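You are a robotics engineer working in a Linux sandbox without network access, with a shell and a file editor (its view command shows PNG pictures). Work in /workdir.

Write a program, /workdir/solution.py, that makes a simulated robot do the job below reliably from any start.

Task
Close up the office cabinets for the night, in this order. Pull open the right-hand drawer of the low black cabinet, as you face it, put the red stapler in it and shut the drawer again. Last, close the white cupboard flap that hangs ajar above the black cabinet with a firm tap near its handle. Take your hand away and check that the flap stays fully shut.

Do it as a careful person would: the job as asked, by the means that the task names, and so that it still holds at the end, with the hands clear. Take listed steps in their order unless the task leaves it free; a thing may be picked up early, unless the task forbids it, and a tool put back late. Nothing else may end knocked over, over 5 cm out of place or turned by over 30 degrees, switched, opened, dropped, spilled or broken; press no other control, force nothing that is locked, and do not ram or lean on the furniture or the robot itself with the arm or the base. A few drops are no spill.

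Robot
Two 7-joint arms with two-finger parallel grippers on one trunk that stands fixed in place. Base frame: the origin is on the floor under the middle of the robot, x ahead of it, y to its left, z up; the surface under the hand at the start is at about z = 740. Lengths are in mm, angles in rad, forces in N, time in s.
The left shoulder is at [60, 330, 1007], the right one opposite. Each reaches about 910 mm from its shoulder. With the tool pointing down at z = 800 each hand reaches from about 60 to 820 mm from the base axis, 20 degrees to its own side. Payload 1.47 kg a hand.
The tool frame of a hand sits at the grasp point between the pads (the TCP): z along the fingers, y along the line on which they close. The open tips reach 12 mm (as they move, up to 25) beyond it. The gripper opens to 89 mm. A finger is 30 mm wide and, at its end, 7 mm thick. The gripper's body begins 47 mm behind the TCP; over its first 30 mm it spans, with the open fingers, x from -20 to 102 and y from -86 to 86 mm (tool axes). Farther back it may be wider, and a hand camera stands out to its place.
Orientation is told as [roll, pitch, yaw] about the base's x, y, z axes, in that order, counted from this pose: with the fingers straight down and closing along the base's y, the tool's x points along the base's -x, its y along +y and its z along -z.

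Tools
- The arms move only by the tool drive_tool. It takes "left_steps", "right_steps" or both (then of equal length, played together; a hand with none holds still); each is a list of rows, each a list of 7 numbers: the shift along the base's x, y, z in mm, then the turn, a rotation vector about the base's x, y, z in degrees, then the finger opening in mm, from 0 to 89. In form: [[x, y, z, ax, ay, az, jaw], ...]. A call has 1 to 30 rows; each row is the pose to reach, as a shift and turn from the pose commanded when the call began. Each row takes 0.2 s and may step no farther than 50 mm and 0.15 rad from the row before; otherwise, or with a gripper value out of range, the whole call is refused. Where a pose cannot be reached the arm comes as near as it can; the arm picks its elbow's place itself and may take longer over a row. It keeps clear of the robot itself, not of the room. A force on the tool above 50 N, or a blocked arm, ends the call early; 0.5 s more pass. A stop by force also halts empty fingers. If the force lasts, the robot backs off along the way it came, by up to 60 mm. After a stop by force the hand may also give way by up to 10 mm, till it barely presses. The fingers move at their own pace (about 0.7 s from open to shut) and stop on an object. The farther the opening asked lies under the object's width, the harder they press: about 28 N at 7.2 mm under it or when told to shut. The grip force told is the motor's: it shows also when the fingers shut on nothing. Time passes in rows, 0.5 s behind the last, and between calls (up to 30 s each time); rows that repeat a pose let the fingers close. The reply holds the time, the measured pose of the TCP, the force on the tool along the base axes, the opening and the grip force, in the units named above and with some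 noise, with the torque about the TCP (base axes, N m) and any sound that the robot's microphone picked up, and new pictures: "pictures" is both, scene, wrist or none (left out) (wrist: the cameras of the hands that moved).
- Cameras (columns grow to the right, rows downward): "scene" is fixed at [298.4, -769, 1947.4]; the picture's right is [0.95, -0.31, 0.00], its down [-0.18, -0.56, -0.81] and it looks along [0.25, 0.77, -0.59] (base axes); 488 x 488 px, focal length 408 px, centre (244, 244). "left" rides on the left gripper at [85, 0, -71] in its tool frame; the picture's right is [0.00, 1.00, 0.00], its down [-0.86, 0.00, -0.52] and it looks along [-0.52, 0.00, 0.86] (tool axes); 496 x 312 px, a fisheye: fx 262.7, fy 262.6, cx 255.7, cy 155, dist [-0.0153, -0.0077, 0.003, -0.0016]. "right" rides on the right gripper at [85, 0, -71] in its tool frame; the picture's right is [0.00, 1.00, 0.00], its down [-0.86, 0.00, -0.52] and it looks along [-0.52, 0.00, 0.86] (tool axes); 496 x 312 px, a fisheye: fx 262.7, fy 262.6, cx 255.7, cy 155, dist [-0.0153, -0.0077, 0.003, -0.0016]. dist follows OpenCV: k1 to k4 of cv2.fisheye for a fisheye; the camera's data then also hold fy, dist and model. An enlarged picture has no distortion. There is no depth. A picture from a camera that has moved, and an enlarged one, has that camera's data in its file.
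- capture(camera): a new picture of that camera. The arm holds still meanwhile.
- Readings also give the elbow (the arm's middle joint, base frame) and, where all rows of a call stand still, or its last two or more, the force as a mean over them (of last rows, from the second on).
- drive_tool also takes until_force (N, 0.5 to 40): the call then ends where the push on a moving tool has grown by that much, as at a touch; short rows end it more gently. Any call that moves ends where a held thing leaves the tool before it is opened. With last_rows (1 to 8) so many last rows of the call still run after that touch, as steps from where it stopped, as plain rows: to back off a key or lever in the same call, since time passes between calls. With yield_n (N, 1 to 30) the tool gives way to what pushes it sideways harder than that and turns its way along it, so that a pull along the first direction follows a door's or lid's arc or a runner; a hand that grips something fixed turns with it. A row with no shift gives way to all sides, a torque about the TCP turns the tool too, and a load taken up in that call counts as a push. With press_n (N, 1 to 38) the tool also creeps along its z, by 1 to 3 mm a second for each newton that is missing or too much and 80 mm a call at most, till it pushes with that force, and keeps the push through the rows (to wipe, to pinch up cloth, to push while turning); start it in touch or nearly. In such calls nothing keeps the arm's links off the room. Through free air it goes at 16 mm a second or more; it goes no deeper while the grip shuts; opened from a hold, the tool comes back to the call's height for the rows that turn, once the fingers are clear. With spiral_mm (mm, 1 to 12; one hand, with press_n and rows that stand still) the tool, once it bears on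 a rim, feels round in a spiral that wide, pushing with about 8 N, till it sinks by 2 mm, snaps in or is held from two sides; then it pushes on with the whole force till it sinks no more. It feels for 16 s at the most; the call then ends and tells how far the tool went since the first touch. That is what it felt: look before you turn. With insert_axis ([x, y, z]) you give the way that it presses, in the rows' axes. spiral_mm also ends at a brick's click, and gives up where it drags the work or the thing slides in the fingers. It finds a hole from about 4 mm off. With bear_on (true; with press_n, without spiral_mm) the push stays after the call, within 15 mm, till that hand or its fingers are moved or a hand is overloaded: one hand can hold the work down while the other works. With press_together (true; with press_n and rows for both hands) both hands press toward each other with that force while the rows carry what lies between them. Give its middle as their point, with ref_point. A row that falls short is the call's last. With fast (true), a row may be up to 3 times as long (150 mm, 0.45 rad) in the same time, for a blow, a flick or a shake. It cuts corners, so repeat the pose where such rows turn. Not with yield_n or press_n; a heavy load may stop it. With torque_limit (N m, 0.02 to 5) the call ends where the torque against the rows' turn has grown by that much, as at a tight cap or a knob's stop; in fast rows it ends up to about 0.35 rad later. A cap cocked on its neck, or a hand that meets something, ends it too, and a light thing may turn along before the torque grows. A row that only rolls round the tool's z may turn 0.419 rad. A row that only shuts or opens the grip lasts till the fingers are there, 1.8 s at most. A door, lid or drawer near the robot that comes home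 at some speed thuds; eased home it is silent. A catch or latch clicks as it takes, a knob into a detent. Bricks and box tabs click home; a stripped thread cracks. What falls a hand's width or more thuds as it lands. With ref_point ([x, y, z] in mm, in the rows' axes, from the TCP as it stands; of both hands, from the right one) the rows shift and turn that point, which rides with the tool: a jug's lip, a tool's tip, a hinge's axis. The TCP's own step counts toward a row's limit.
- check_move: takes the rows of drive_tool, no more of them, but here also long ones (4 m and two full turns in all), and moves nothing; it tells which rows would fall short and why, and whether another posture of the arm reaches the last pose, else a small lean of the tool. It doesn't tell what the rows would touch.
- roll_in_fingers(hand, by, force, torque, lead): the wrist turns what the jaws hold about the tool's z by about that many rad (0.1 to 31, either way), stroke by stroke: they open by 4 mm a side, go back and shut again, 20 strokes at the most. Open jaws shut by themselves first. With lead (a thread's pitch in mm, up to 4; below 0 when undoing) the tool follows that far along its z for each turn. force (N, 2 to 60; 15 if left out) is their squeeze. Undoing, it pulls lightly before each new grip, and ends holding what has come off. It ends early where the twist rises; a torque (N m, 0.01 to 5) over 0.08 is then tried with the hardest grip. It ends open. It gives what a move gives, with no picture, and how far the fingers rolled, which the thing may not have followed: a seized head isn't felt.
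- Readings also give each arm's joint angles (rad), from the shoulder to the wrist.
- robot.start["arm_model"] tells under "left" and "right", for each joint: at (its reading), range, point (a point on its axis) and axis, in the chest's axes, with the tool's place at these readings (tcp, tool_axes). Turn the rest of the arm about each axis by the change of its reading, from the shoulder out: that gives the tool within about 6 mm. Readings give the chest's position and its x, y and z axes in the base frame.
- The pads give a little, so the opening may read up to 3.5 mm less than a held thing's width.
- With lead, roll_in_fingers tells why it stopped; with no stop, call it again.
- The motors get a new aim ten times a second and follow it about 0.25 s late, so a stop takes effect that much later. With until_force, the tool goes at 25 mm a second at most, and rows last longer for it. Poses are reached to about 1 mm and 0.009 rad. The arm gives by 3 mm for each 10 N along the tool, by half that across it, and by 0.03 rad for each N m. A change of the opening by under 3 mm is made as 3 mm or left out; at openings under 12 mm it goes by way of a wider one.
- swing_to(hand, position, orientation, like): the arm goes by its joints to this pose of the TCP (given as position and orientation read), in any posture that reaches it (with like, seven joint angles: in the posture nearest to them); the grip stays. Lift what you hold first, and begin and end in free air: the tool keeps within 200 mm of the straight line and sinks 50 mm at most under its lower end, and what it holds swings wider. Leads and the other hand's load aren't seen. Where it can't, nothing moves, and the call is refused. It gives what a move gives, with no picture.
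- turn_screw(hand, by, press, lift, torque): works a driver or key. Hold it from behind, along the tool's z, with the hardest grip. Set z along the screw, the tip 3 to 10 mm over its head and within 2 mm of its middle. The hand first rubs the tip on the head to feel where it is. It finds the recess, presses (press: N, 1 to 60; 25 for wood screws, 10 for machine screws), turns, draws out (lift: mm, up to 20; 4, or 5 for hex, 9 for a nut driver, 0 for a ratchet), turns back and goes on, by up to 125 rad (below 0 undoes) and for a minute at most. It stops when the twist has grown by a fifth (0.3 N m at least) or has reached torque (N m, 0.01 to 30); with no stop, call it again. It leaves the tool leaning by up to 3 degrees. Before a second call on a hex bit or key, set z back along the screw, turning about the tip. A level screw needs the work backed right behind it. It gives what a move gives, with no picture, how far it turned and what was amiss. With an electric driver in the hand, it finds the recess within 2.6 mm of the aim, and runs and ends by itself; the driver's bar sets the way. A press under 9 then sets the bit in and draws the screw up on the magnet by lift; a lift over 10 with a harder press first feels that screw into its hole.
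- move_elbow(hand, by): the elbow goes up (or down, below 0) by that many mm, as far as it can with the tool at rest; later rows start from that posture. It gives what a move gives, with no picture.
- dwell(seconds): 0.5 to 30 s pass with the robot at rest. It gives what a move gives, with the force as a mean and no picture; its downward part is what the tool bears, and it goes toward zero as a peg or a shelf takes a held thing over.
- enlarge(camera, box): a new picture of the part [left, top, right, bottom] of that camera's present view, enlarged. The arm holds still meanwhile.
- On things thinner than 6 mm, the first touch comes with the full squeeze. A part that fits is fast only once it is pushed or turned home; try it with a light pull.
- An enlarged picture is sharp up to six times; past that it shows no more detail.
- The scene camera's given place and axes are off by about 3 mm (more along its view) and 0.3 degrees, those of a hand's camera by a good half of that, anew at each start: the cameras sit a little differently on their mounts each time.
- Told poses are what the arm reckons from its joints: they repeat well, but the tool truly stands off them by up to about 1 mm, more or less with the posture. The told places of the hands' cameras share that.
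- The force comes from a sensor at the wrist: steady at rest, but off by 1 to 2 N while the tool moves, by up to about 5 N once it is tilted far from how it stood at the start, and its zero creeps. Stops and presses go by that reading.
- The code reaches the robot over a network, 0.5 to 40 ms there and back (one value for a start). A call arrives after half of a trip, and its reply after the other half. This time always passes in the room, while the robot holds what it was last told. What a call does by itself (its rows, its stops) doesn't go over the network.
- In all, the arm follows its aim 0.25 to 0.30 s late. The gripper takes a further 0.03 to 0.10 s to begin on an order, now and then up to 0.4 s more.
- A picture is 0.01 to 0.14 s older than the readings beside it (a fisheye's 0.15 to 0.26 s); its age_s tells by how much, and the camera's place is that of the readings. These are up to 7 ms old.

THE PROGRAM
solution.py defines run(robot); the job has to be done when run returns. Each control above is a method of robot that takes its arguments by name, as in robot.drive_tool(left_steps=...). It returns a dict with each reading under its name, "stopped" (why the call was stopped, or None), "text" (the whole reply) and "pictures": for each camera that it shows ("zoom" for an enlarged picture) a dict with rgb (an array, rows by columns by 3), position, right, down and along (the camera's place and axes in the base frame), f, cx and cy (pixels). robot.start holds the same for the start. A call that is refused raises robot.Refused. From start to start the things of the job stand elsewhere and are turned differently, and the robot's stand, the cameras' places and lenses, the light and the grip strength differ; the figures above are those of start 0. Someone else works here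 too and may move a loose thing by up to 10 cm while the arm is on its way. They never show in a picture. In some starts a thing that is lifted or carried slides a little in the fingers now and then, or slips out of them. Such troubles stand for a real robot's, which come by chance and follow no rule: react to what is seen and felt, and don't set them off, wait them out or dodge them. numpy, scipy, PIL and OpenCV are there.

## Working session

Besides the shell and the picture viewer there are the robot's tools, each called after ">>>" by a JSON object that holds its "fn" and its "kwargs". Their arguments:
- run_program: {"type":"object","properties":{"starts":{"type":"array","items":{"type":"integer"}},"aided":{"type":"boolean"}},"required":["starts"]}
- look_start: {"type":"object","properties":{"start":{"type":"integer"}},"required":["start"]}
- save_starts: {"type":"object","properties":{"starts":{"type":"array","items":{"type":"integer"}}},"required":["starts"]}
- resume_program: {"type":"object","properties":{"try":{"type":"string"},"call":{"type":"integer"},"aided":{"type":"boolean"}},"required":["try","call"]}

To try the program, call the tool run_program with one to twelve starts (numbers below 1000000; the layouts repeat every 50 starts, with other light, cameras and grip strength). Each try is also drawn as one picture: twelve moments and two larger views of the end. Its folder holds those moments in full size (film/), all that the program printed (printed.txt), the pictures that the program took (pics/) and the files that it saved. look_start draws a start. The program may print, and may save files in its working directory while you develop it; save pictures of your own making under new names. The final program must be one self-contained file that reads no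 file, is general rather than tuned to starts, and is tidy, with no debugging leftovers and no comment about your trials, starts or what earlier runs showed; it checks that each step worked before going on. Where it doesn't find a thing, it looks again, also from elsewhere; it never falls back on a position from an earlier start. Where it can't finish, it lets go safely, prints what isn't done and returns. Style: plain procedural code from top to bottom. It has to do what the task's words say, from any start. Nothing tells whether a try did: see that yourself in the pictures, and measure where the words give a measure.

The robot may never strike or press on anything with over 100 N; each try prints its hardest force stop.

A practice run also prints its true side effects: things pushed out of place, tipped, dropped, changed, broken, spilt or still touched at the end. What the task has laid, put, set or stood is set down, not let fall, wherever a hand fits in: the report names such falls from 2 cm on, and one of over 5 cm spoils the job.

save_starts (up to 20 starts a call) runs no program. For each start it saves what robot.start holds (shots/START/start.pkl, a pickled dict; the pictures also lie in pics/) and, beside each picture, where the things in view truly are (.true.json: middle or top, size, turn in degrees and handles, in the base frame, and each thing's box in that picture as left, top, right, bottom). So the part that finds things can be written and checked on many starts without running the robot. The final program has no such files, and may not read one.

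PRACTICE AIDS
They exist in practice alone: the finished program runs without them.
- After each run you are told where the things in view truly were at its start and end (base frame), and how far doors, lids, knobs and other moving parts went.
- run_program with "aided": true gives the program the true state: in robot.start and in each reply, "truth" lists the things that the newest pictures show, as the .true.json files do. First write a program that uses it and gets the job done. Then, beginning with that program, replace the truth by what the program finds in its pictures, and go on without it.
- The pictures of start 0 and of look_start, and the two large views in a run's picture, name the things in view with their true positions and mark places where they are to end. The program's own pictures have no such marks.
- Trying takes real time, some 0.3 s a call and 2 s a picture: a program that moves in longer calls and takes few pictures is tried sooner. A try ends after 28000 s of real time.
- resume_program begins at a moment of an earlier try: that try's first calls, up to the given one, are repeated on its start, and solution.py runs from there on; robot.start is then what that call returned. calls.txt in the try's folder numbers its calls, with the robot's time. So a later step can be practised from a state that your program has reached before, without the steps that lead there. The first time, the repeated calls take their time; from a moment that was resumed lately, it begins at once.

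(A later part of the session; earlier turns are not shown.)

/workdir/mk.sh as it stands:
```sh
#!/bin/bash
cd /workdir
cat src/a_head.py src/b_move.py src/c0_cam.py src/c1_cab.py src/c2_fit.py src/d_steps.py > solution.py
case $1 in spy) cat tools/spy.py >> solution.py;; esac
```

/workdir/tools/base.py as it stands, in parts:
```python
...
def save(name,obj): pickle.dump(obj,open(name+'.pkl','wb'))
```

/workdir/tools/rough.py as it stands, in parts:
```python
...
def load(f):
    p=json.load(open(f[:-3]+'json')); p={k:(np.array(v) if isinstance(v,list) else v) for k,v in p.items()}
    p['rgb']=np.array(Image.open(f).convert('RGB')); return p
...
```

```bash
cd /workdir && ./mk.sh && cmp solution.py tmp/solution_clean_v8.py && echo clean; cut -c1-235 runs/087_start734/trace.txt | sed -n 11,62p; echo; cut -c1-200 runs/087_start724/trace.txt | sed -n 1,36p
```

```text
clean
   play l t40 n11 [ -90. -307. 1190.] miss 1 F [ 0.3  0.3 -0.3] T [-0.05 -0.03 -0.01] w 88.8 q [ 1.2  0.  -0.1  1.7 -1.1  1.1  1.5]   
measure_drawer #1  296.8 TRUE stapler [ 61. 230. 955.] h-75 r0 tilt 0; handle [  -4. -295.  858.] out 296.9; flap 20.0
   play l t43 n6 [ -90. -101. 1189.] miss 1 F [0.4 0.2 0.1] T [-0.04  0.    0.  ] w 88.8 q [ 1.  -0.1 -0.3  1.9 -1.1  0.7  1.3]   
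   play l t44 n1 [ -89.  -99. 1191.] miss 1 F [0.6 0.1 0. ] T [-0.02  0.01  0.03] w 88.8 q [ 1.  -0.1 -0.3  1.9 -1.1  0.7  1.3]   
stapler_seen #2 True [ 63. 231. 955.] h-74 r0 TRUE stapler [ 61. 230. 955.] h-75 r0 tilt 0; handle [  -4. -295.  858.] out 296.9; flap 20.0
find_stapler #2  ('[ 63. 231. 955.] h-74 r0', 'punch', '[-174.  166.  955.] h20 r0') TRUE stapler [ 61. 230. 955.] h-75 r0 tilt 0; handle [  -4. -295.  858.] out 296.9; flap 20.0
   play l t49 n9 [  23.  139. 1080.] miss 1 F [ 0.5 -0.1  0.8] T [-0.01  0.08  0.03] w 80.0 q [ 0.5  0.7 -0.3  1.2 -0.2  0.4  1.6]   
stapler_stayed #3 True [ 62. 231. 955.] h-75 r0 TRUE stapler [ 61. 230. 955.] h-75 r0 tilt 0; handle [  -4. -295.  858.] out 296.9; flap 20.0
   play l t53 n2 [  41.  159. 1034.] miss 1 F [0.1 0.3 0.3] T [-0.05  0.04 -0.01] w 80.0 q [ 0.5  0.8 -0.3  1.1 -0.1  0.3  1.6] {'until_force': 4}  
stapler_stayed #4 True [ 62. 231. 955.] h-76 r0 TRUE stapler [ 61. 230. 955.] h-75 r0 tilt 0; handle [  -4. -295.  858.] out 296.9; flap 20.0
   play l t56 n2 [  68.  182. 1006.] miss 1 F [0.4 0.2 0.1] T [-0.03  0.02  0.01] w 80.0 q [ 0.4  1.  -0.2  0.8 -0.1  0.5  1.5] {'until_force': 4}  
stapler_stayed #5 True [ 62. 230. 955.] h-76 r0 TRUE stapler [ 61. 230. 955.] h-75 r0 tilt 0; handle [  -4. -295.  858.] out 296.9; flap 20.0
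   play l t60 n3 [  68.  180. 1013.] miss 7 F [-4.8 -3.7  4.3] T [-0.28 -0.11  0.11] w 18.9 q [ 0.4  1.  -0.2  0.8 -0.1  0.4  1.5]   
lift_stapler #6 False (array([202,   0, 287, 279]), array([218,   0, 299, 248]), 18.9, 28.1, 'lean47 pitch38 h46') TRUE stapler [ 71. 237. 954.] h-65 r0 tilt 5; handle [  -4. -295.  858.] out 296.9; flap 20.0
   play l t62 n19 [  67.  180. 1014.] miss 188 F [-5.9 -4.7  0.7] T [-0.14 -0.03  0.17] w 17.9 q [ 0.4  1.  -0.2  0.8 -0.1  0.4  1.5] {'until_force': 4} stopped in row 2 (left hand): the force on the tool changed by as much as was aske
   play l t64 n3 [  66.  180. 1015.] miss 1 F [0.3 0.3 0. ] T [-0.05  0.01  0.  ] w 80.0 q [ 0.4  1.  -0.2  0.8 -0.1  0.4  1.6]   
   play l t66 n3 [  20.  140. 1083.] miss 5 F [0.1 0.1 0. ] T [-0.05  0.01 -0.01] w 80.0 q [ 0.5  0.7 -0.3  1.2 -0.1  0.4  1.6]   
   play l t68 n1 [  19.  137. 1088.] miss 2 F [0.2 0.2 0. ] T [-0.05  0.01 -0.02] w 80.0 q [ 0.5  0.6 -0.3  1.3 -0.1  0.4  1.6]   
   play l t70 n9 [ -91.  -99. 1190.] miss 2 F [ 0.5  0.4 -0.3] T [-0.05 -0.01 -0.01] w 88.8 q [ 1.1 -0.1 -0.4  1.9 -1.1  0.7  1.3]   
   play l t71 n1 [ -89. -101. 1190.] miss 2 F [0.2 0.2 0. ] T [-0.05  0.   -0.02] w 88.8 q [ 1.1 -0.1 -0.4  1.9 -1.1  0.7  1.3]   
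stapler_seen #7 True [ 65. 234. 955.] h-61 r0 TRUE stapler [ 64. 233. 955.] h-62 r0 tilt 0; handle [  -4. -295.  858.] out 296.9; flap 20.0
find_stapler #7  ('[ 65. 234. 955.] h-61 r0', 'punch', '[-174.  167.  955.] h20 r0') TRUE stapler [ 64. 233. 955.] h-62 r0 tilt 0; handle [  -4. -295.  858.] out 296.9; flap 20.0
   play l t78 n9 [  27.  142. 1067.] miss 2 F [0.3 0.1 0. ] T [-0.05  0.    0.  ] w 80.0 q [ 0.5  0.7 -0.4  1.4 -0.5  0.1  1.9]   
stapler_stayed #8 True [ 63. 233. 955.] h-61 r0 TRUE stapler [ 64. 233. 955.] h-62 r0 tilt 0; handle [  -4. -295.  858.] out 296.9; flap 20.0
   play l t82 n2 [  49.  161. 1029.] miss 1 F [0.1 0.1 0. ] T [-0.06 -0.02 -0.03] w 80.0 q [ 0.5  0.8 -0.4  1.2 -0.4  0.1  1.9] {'until_force': 4}  
stapler_stayed #9 True [ 65. 233. 955.] h-62 r0 TRUE stapler [ 64. 233. 955.] h-62 r0 tilt 0; handle [  -4. -295.  858.] out 296.9; flap 20.0
   play l t85 n2 [  80.  186. 1009.] miss 2 F [-1.3 -0.8  1.5] T [-0.03  0.09 -0.01] w 80.0 q [ 0.4  1.1 -0.3  0.9 -0.4  0.2  1.8] {'until_force': 4}  
stapler_stayed #10 True [ 65. 233. 955.] h-61 r0 TRUE stapler [ 65. 234. 955.] h-61 r0 tilt 0; handle [  -4. -295.  858.] out 296.9; flap 20.0
   play l t88 n3 [  77.  179. 1007.] miss 8 F [-19.5 -18.3   0.9] T [-0.35  0.51  0.4 ] w 26.0 q [ 0.4  1.  -0.3  0.9 -0.4  0.2  1.8]   
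lift_stapler #11 False (array([130,   0, 274, 276]), array([121,   0, 291, 252]), 26.0, 23.0, 'lean51 pitch29 h40') TRUE stapler [ 67. 227. 955.] h-44 r0 tilt 3; handle [  -4. -295.  858.] out 296.9; flap 20.0
   play l t90 n18 [  77.  177. 1009.] miss 182 F [-7.3 -7.1  3.4] T [-0.55  0.13  0.31] w 22.8 q [ 0.4  1.  -0.3  0.9 -0.4  0.2  1.8] {'until_force': 4} stopped in row 2 (left hand): the force on the tool changed by as much as was aske
   play l t93 n3 [  77.  175. 1009.] miss 2 F [ 0.3 -0.   0.2] T [-0.03  0.01  0.01] w 80.3 q [ 0.4  1.  -0.3  0.9 -0.4  0.2  1.8]   
   play l t94 n4 [  25.  133. 1067.] miss 6 F [ 0.1 -0.   0.6] T [-0.04  0.04 -0.01] w 80.3 q [ 0.6  0.7 -0.4  1.4 -0.4  0.1  1.9]   
   play l t95 n1 [  25.  130. 1071.] miss 1 F [0.1 0.5 0.1] T [-0.06  0.02 -0.04] w 80.3 q [ 0.6  0.6 -0.4  1.4 -0.4  0.1  1.9]   
   play l t98 n9 [ -91. -100. 1190.] miss 1 F [0.4 0.3 0.2] T [-0.03  0.03  0.  ] w 88.8 q [ 1.1 -0.1 -0.4  1.9 -1.1  0.7  1.3]   
   play l t98 n1 [ -89. -101. 1190.] miss 2 F [0.1 0.2 0.2] T [-0.06  0.02 -0.03] w 88.8 q [ 1.1 -0.1 -0.4  1.9 -1.1  0.7  1.3]   
stapler_seen #12 True [ 68. 225. 955.] h-42 r0 TRUE stapler [ 67. 224. 955.] h-43 r0 tilt 0; handle [  -4. -295.  858.] out 296.9; flap 20.0
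find_stapler #12  ('[ 68. 225. 955.] h-42 r0', 'punch', '[-174.  167.  955.] h20 r0') TRUE stapler [ 67. 224. 955.] h-43 r0 tilt 0; handle [  -4. -295.  858.] out 296.9; flap 20.0
   play l t105 n4 [ -19.    0. 1140.] miss 1 F [0.1 0.1 0.4] T [-0.06  0.02 -0.02] w 88.8 q [ 0.9  0.3 -0.5  1.7 -0.8  0.4  1.1]   
stapler_seen #13 True [ 68. 225. 955.] h-42 r0 TRUE stapler [ 67. 224. 955.] h-43 r0 tilt 0; handle [  -4. -295.  858.] out 296.9; flap 20.0
   play l t111 n2 [  50.    0. 1140.] miss 1 F [0.1 0.4 0.4] T [-0.06  0.02 -0.04] w 88.8 q [ 0.8  0.5 -0.4  1.3 -0.6  0.5  1. ]   
stapler_seen #14 True [ 67. 225. 955.] h-42 r0 TRUE stapler [ 67. 224. 955.] h-43 r0 tilt 0; handle [  -4. -295.  858.] out 296.9; flap 20.0
   play l t122 n26 [-495.  -60. 1230.] miss 0 F [-0.1 -0.4  0.1] T [ 0.02 -0.04  0.  ] w 88.8 q [ 1.5 -0.9 -0.6  1.7 -0.5  2.2 -2.4]   
   play r t126 n18 [ -90. -100. 1191.] miss 1 F [0.1 0.6 2.7] T [-0.06  0.35 -0.02] w 88.8 q [-1.  -0.3  1.5  1.8 -0.6  0.5  1.1]   
   play r t132 n1 [ -90. -100. 1190.] miss 0 F [-0.4  0.3  2.6] T [-0.07  0.33 -0.05] w 88.8 q [ 0.5  0.   0.2  1.8 -1.   0.7  1.3]   
stapler_seen #15 True [ 72. 225. 955.] h-42 r0 TRUE stapler [ 67. 224. 955.] h-43 r0 tilt 0; handle [  -4. -295.  858.] out 296.9; flap 20.0
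find_stapler #15  ('[ 72. 225. 955.] h-42 r0', 'punch', '[-171.  166.  955.] h20 r0') TRUE stapler [ 67. 224. 955.] h-43 r0 tilt 0; handle [  -4. -295.  858.] out 296.9; flap 20.0
   play r t138 n4 [ -19.    0. 1142.] miss 2 F [-0.5 -0.1  3. ] T [-0.04  0.33 -0.02] w 88.8 q [ 0.5  0.4  0.2  1.4 -1.1  0.7  1.3]   
stapler_seen #16 True [ 70. 225. 955.] h-42 r0 TRUE stapler [ 67. 224. 955.] h-43 r0 tilt 0; handle [  -4. -295.  858.] out 296.9; flap 20.0
   play r t145 n2 [  49.   -0. 1140.] miss 1 F [0.1 0.5 2.5] T [-0.04  0.34 -0.02] w 88.8 q [ 0.4  0.5  0.2  1.4 -1.1  0.6  1.2]   
stapler_seen #17 True [ 69. 224. 955.] h-42 r0 TRUE stapler [ 67. 224. 955.] h-43 r0 tilt 0; handle [  -4. -295.  858.] out 296.9; flap 20.0
   play r t152 n3 [  50.    0. 1140.] miss 1 F [-0.5  0.6  2.6] T [-0.08  0.34 -0.07] w 80.0 q [ 0.4  0.5  0.2  1.3 -1.1  0.6  1.2]   

   play l t12 n31 [ -90.  -99. 1190.] miss 1 F [ 1.4  0.3 -0.4] T [0.03 0.07 0.12] w 88.8 q [-0.1 -1.2  0.1  2.7 -0.7  0.9  1. ]   
   play l t14 n1 [ -90. -100. 1190.] miss 0 F [ 1.4 -0.1 -0.4] T [0.05 0.07 0.17] w 88.8 q [-0.1 -1.2  0.1  2.7 -0.7  1.   1. ]   
find_cabinet #0  [440. 525.   0.] h0 r0 TRUE stapler [ 40.  69. 955.] h-150 r0 tilt 0; handle [ -2.   3. 858.] out 0.0; flap 20.0
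   play l t17 n11 [-89. -51. 879.] miss 1 F [ 1.3  0.6 -0.3] T [0.01 0.07 0.16] w 37.6 q [-0.4 -0.3  0.6  3.  -1.5  1.1  1.1]   
   play l t19 n2 [-73.  -8. 861.] miss 0 F [ 1.2  0.8 -0.5] T [0.03 0.05 0.15] w 37.6 q [-0.5 -0.1  0.5  2.9 -1.7  1.1  1.2] {'until_force': 8}  
   play l t21 n3 [-73.  -8. 862.] miss 2 F [2.1 1.5 2.5] T [ 0.11 -0.71  0.42] w 12.0 q [-0.5 -0.1  0.5  2.9 -1.7  1.1  1.3] {'yield_n': 4}  
   play l t33 n21 [ -75. -306.  862.] miss 3 F [-4.5  4.5  6.3] T [ 0.16 -0.87  0.55] w 11.6 q [ 0.2  0.4  0.8  2.3 -1.   1.8  1.4] {'until_force': 25}  
   play l t35 n3 [ -75. -306.  862.] miss 0 F [ 1.6  0.9 -0.4] T [0.01 0.07 0.19] w 37.6 q [ 0.2  0.5  0.8  2.3 -1.   1.8  1.4]   
   play l t37 n7 [-148. -348. 1040.] miss 2 F [ 1.3  1.1 -0.7] T [0.07 0.04 0.14] w 37.6 q [ 0.2 -0.1  1.   2.2 -0.7  2.   1. ]   
   play l t40 n11 [ -89. -309. 1190.] miss 1 F [ 1.7 -0.  -0.4] T [0.04 0.09 0.18] w 88.8 q [ 0.1 -0.8  0.6  2.3 -0.6  1.4  1.5]   
measure_drawer #1  297.2 TRUE stapler [ 40.  69. 955.] h-150 r0 tilt 0; handle [  -4. -295.  858.] out 298.1; flap 20.0
   play l t43 n6 [ -91. -100. 1189.] miss 1 F [ 1.2  0.1 -0.4] T [0.03 0.06 0.12] w 88.8 q [ 0.2 -1.2  0.   2.6 -0.9  1.1  1.2]   
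   play l t45 n1 [ -90. -100. 1190.] miss 0 F [ 1.6  0.3 -0.5] T [0.03 0.08 0.15] w 88.8 q [-0.1 -1.2  0.1  2.7 -0.7  1.   1. ]   
stapler_seen #2 True [ 41.  68. 955.] h-150 r0 TRUE stapler [ 40.  69. 955.] h-150 r0 tilt 0; handle [  -4. -295.  858.] out 298.1; flap 20.0
find_stapler #2  ('[ 41.  68. 955.] h-150 r0', 'punch', '[-166.  165.  955.] h19 r0') TRUE stapler [ 40.  69. 955.] h-150 r0 tilt 0; handle [  -4. -295.  858.] out 298.1; flap 20.0
   play l t48 n8 [  23.   57. 1085.] miss 1 F [ 0.3 -0.4 -0.1] T [0.06 0.05 0.01] w 80.0 q [ 0.2 -0.1 -0.7  1.8 -0.1  1.3  0. ]   
stapler_stayed #3 True [ 42.  68. 955.] h-150 r0 TRUE stapler [ 40.  69. 955.] h-150 r0 tilt 0; handle [  -4. -295.  858.] out 298.1; flap 20.0
   play l t52 n2 [  25.   57. 1028.] miss 1 F [-0.1 -0.6 -0.2] T [ 0.09 -0.01  0.  ] w 80.0 q [ 0.1 -0.1 -0.7  2.  -0.1  1.2  0. ] {'until_force': 4}  
stapler_stayed #4 True [ 42.  68. 955.] h-150 r0 TRUE stapler [ 40.  69. 955.] h-150 r0 tilt 0; handle [  -4. -295.  858.] out 298.1; flap 20.0
   play l t56 n2 [ 28.  61. 983.] miss 1 F [ 0.2 -0.3  0.1] T [0.05 0.02 0.02] w 80.0 q [ 0.1 -0.  -0.7  2.1 -0.   1.  -0. ] {'until_force': 4}  
stapler_stayed #5 True [ 41.  68. 955.] h-150 r0 TRUE stapler [ 40.  69. 955.] h-150 r0 tilt 0; handle [  -4. -295.  858.] out 298.1; flap 20.0
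   play l t59 n3 [ 29.  60. 983.] miss 1 F [ 0.2 -0.1  0.1] T [0.01 0.04 0.  ] w 38.0 q [ 0.1 -0.  -0.7  2.1 -0.   1.  -0. ]   
stapler_stayed #6 True [ 41.  69. 955.] h-153 r0 TRUE stapler [ 42.  67. 955.] h-149 r0 tilt 0; handle [  -4. -295.  858.] out 298.1; flap 20.0
   play l t61 n1 [ 28.  61. 995.] miss 1 F [ 0.2 -0.2 -2. ] T [ 0.03  0.05 -0.01] w 38.0 q [ 0.1 -0.1 -0.7  2.  -0.   1.1 -0. ]   
lift_stapler #7 True (array([186,  14, 337, 311]), array([187,  14, 337, 311]), 38.0, 27.3, 'lean0 pitch85 h28') TRUE stapler [ 41.  68. 968.] h-149 r0 tilt 0; handle [  -4. -295.  858.] out 298.1; fl
   play l t65 n12 [ -13. -113.  920.] miss 1 F [ 0.3  0.2 -1.8] T [-0.03  0.05  0.  ] w 38.0 q [ 0.2 -0.3 -0.4  2.5 -0.2  0.9  0.5]   
   play l t69 n10 [ -13. -114.  839.] miss 12 F [ 0.3 -0.  -1.9] T [0.   0.05 0.  ] w 38.0 q [ 0.2 -0.2 -0.4  2.6 -0.2  0.6  0.4] {'until_force': 4} stopped in row 10 (left hand): the force on the too
   play l t72 n3 [ -13. -114.  839.] miss 1 F [ 0.2 -0.1  0. ] T [0.02 0.03 0.01] w 79.6 q [ 0.2 -0.2 -0.4  2.6 -0.2  0.6  0.5]   
   play l t73 n4 [ -19. -118.  941.] miss 1 F [ 0.4 -0.1  0.1] T [0.02 0.06 0.01] w 79.6 q [ 0.2 -0.4 -0.4  2.5 -0.2  0.9  0.5]   
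   play l t75 n8 [ -90. -100. 1190.] miss 1 F [ 1.3  0.4 -0.5] T [0.02 0.06 0.09] w 88.8 q [-0.1 -1.2  0.1  2.6 -0.7  1.   1. ]   
   play l t76 n1 [ -90. -100. 1189.] miss 1 F [ 1.5  0.1 -0.5] T [0.04 0.07 0.14] w 88.8 q [-0.1 -1.2  0.1  2.7 -0.7  1.   1. ]   
stapler_seen #8 True [   1. -108.  812.] h-150 r0 TRUE stapler [  -1. -107.  812.] h-150 r0 tilt 0; handle [  -4. -295.  858.] out 298.1; flap 20.0
find_stapler #8  ('[   1. -108.  812.] h-150 r0', 'punch', '[-166.  164.  955.] h19 r0') TRUE stapler [  -1. -107.  812.] h-150 r0 tilt 0; handle [  -4. -295.  858.] out 298.1; flap 20.0
   play l t78 n1 [ -90. -100. 1191.] miss 1 F [ 1.6  0.4 -0.5] T [0.01 0.09 0.13] w 88.8 q [-0.1 -1.2  0.1  2.7 -0.7  1.   1. ]   
   play l t81 n11 [ -79. -352.  878.] miss 1 F [ 1.3  0.9 -0.9] T [0.1  0.07 0.17] w 38.0 q [ 0.1  0.7  1.   2.  -1.   2.1  1.4]   
   play l t84 n2 [ -72. -306.  861.] miss 1 F [ 1.3  1.3 -0.5] T [0.02 0.08 0.15] w 38.0 q [-0.   0.6  1.   2.2 -1.   2.   1.4] {'until_force': 8}  
```

```bash
cd /workdir && ls -d runs/*start{34,84,134,534,734} 2>/dev/null; for d in runs/*start{34,84,134,534}; do [ -f $d/trace.txt ] && { echo == $d; grep "lift_stapler\|find_stapler" $d/trace.txt | cut -c1-220; }; done; cat tools/strip.py; ls shots | tr '\n' ' '; echo; grep -h "lift_stapler" runs/0[678]*/trace.txt | sed 's/.*#[0-9]* //' | awk '{print}' | sed 's/(array.*]), \([0-9.]*\), [0-9.]*, /w\1 /' | cut -c1-130 | grep -v "lean[0-9] " | sort -t n -k2 | head -150
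```

```text
runs/029_start34
runs/035_start84
runs/046_start134
runs/076_start534
runs/086_start734
runs/087_start734
== runs/035_start84
find_stapler #2  ('[ 67. 225. 955.] h-75 r0', 'punch', '[-164.  164.  955.] h19 r0') TRUE stapler [ 70. 230. 955.] h-76 r0 tilt 0; handle [   0. -296.  858.] out 298.2; flap 20.0
find_stapler #5  ('[ 34. 190. 955.] h-87 r0', 'punch', '[-164.  164.  955.] h19 r0') TRUE stapler [ 35. 195. 955.] h-87 r0 tilt 0; handle [   0. -296.  858.] out 298.2; flap 20.0
lift_stapler #10 True (array([212,  76, 291, 311]), array([212,  76, 291, 311]), 36.0, 27.8, 'lean27 pitch43 h52') TRUE stapler [ 35. 194. 964.] h-87 r0 tilt 1; handle [   0. -296.  858.] out 298.2; flap 20.0
find_stapler #11  ('[-14.  76. 955.] h-124 r0', 'punch', '[-163.  165.  955.] h19 r0') TRUE stapler [-14.  78. 955.] h-124 r0 tilt 0; handle [   0. -296.  858.] out 298.2; flap 20.0
lift_stapler #16 True (array([199,  61, 315, 311]), array([199,  61, 315, 311]), 37.6, 28.1, 'lean3 pitch72 h31') TRUE stapler [-13.  77. 966.] h-124 r0 tilt 2; handle [   0. -296.  858.] out 298.2; flap 20.0
find_stapler #17  ('[   0. -107.  812.] h-124 r0', 'punch', '[-164.  165.  955.] h18 r0') TRUE stapler [   2. -107.  812.] h-125 r0 tilt 0; handle [   0. -296.  858.] out 298.2; flap 20.0
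import sys,glob,os
import numpy as np
from PIL import Image,ImageDraw
d=sys.argv[1]; a0,a1=int(sys.argv[2]),int(sys.argv[3])
fs=sorted(glob.glob('/workdir/runs/%s/pics/*_left.png'%d))[a0:a1]
W,H=248,156; n=6
out=Image.new('RGB',(W*n,H*((len(fs)+n-1)//n)))
for i,f in enumerate(fs):
    a=np.array(Image.open(f).convert('RGB').resize((W,H))).astype(float)
    im=Image.fromarray((255*(a/255)**0.65).astype('uint8'))
    ImageDraw.Draw(im).text((4,4),d[4:]+' '+os.path.basename(f)[:3],fill=(255,255,0))
    out.paste(im,(W*(i%n),H*(i//n)))
out.save(sys.argv[4])
0 1 10 11 12 13 14 15 16 17 18 19 2 20 203 21 22 23 239 24 25 26 27 28 29 3 300 301 302 303 304 305 306 307 308 309 310 311 312 313 314 315 316 317 318 319 320 321 322 323 324 325 326 327 328 329 330 331 332 333 334 335 336 337 338 339 340 341 342 343 344 345 346 347 348 349 350 351 352 353 354 355 356 357 358 359 360 361 362 363 364 365 366 367 368 369 370 371 372 373 374 375 376 377 378 379 380 381 382 383 384 385 386 387 388 389 390 391 392 393 394 395 396 397 398 399 4 400 401 402 403 404 405 406 407 408 409 410 411 412 413 414 415 416 417 418 419 420 421 422 423 424 425 426 427 428 429 430 431 432 433 434 435 436 437 438 439 440 441 442 443 444 445 446 447 448 449 450 451 452 453 454 455 456 457 5 6 7 8 9 
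True w36.0 'lean12 pitch62 h53') 
True w36.0 'lean26 pitch43 h54') 
True w35.6 'lean36 pitch48 h60') 
False w36.3 'lean37 pitch33 h58') TRUE stapler [ 94. 131. 954.] h98 r0 tilt 7; handle [   0. -296.  858.] out 295.4; flap 20.0
False w37.6 'lean37 pitch38 h58') TRUE stapler [ 22. 249. 967.] h101 r0 tilt 1; handle [  -2. -296.  858.] out 297.5; flap 20.0
False w36.3 'lean38 pitch33 h58') TRUE stapler [ 93. 132. 954.] h98 r0 tilt 7; handle [   0. -296.  858.] out 295.4; flap 20.0
True w38.0 'lean43 pitch43 h53') TRUE stapler [ 70. 177. 966.] h95 r0 tilt 2; handle [  -2. -295.  858.] out 296.6; flap 20.0
True w38.0 'lean44 pitch43 h54') 
True w38.0 'lean44 pitch43 h55') 
False w18.9 'lean47 pitch38 h46') TRUE stapler [ 71. 237. 954.] h-65 r0 tilt 5; handle [  -4. -295.  858.] out 296.9; flap 20.0
False w26.0 'lean51 pitch29 h40') TRUE stapler [ 67. 227. 955.] h-44 r0 tilt 3; handle [  -4. -295.  858.] out 296.9; flap 20.0
```

```bash
cd /workdir && python3 - <<'E'
import pickle,numpy as np
from PIL import Image
D=pickle.load(open('runs/087_start734/data.pkl','rb'))
ims=[np.clip((D[i]['pic']['rgb']/255.)**0.6*255,0,255).astype(np.uint8) for i in (2,3,5,6,10,11)]
Image.fromarray(np.vstack([np.hstack(ims[0:2]),np.hstack(ims[2:4]),np.hstack(ims[4:6])])).resize((1488,1404),Image.BICUBIC).save('tmp/a.png')
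E
```

```text
(no output)
```

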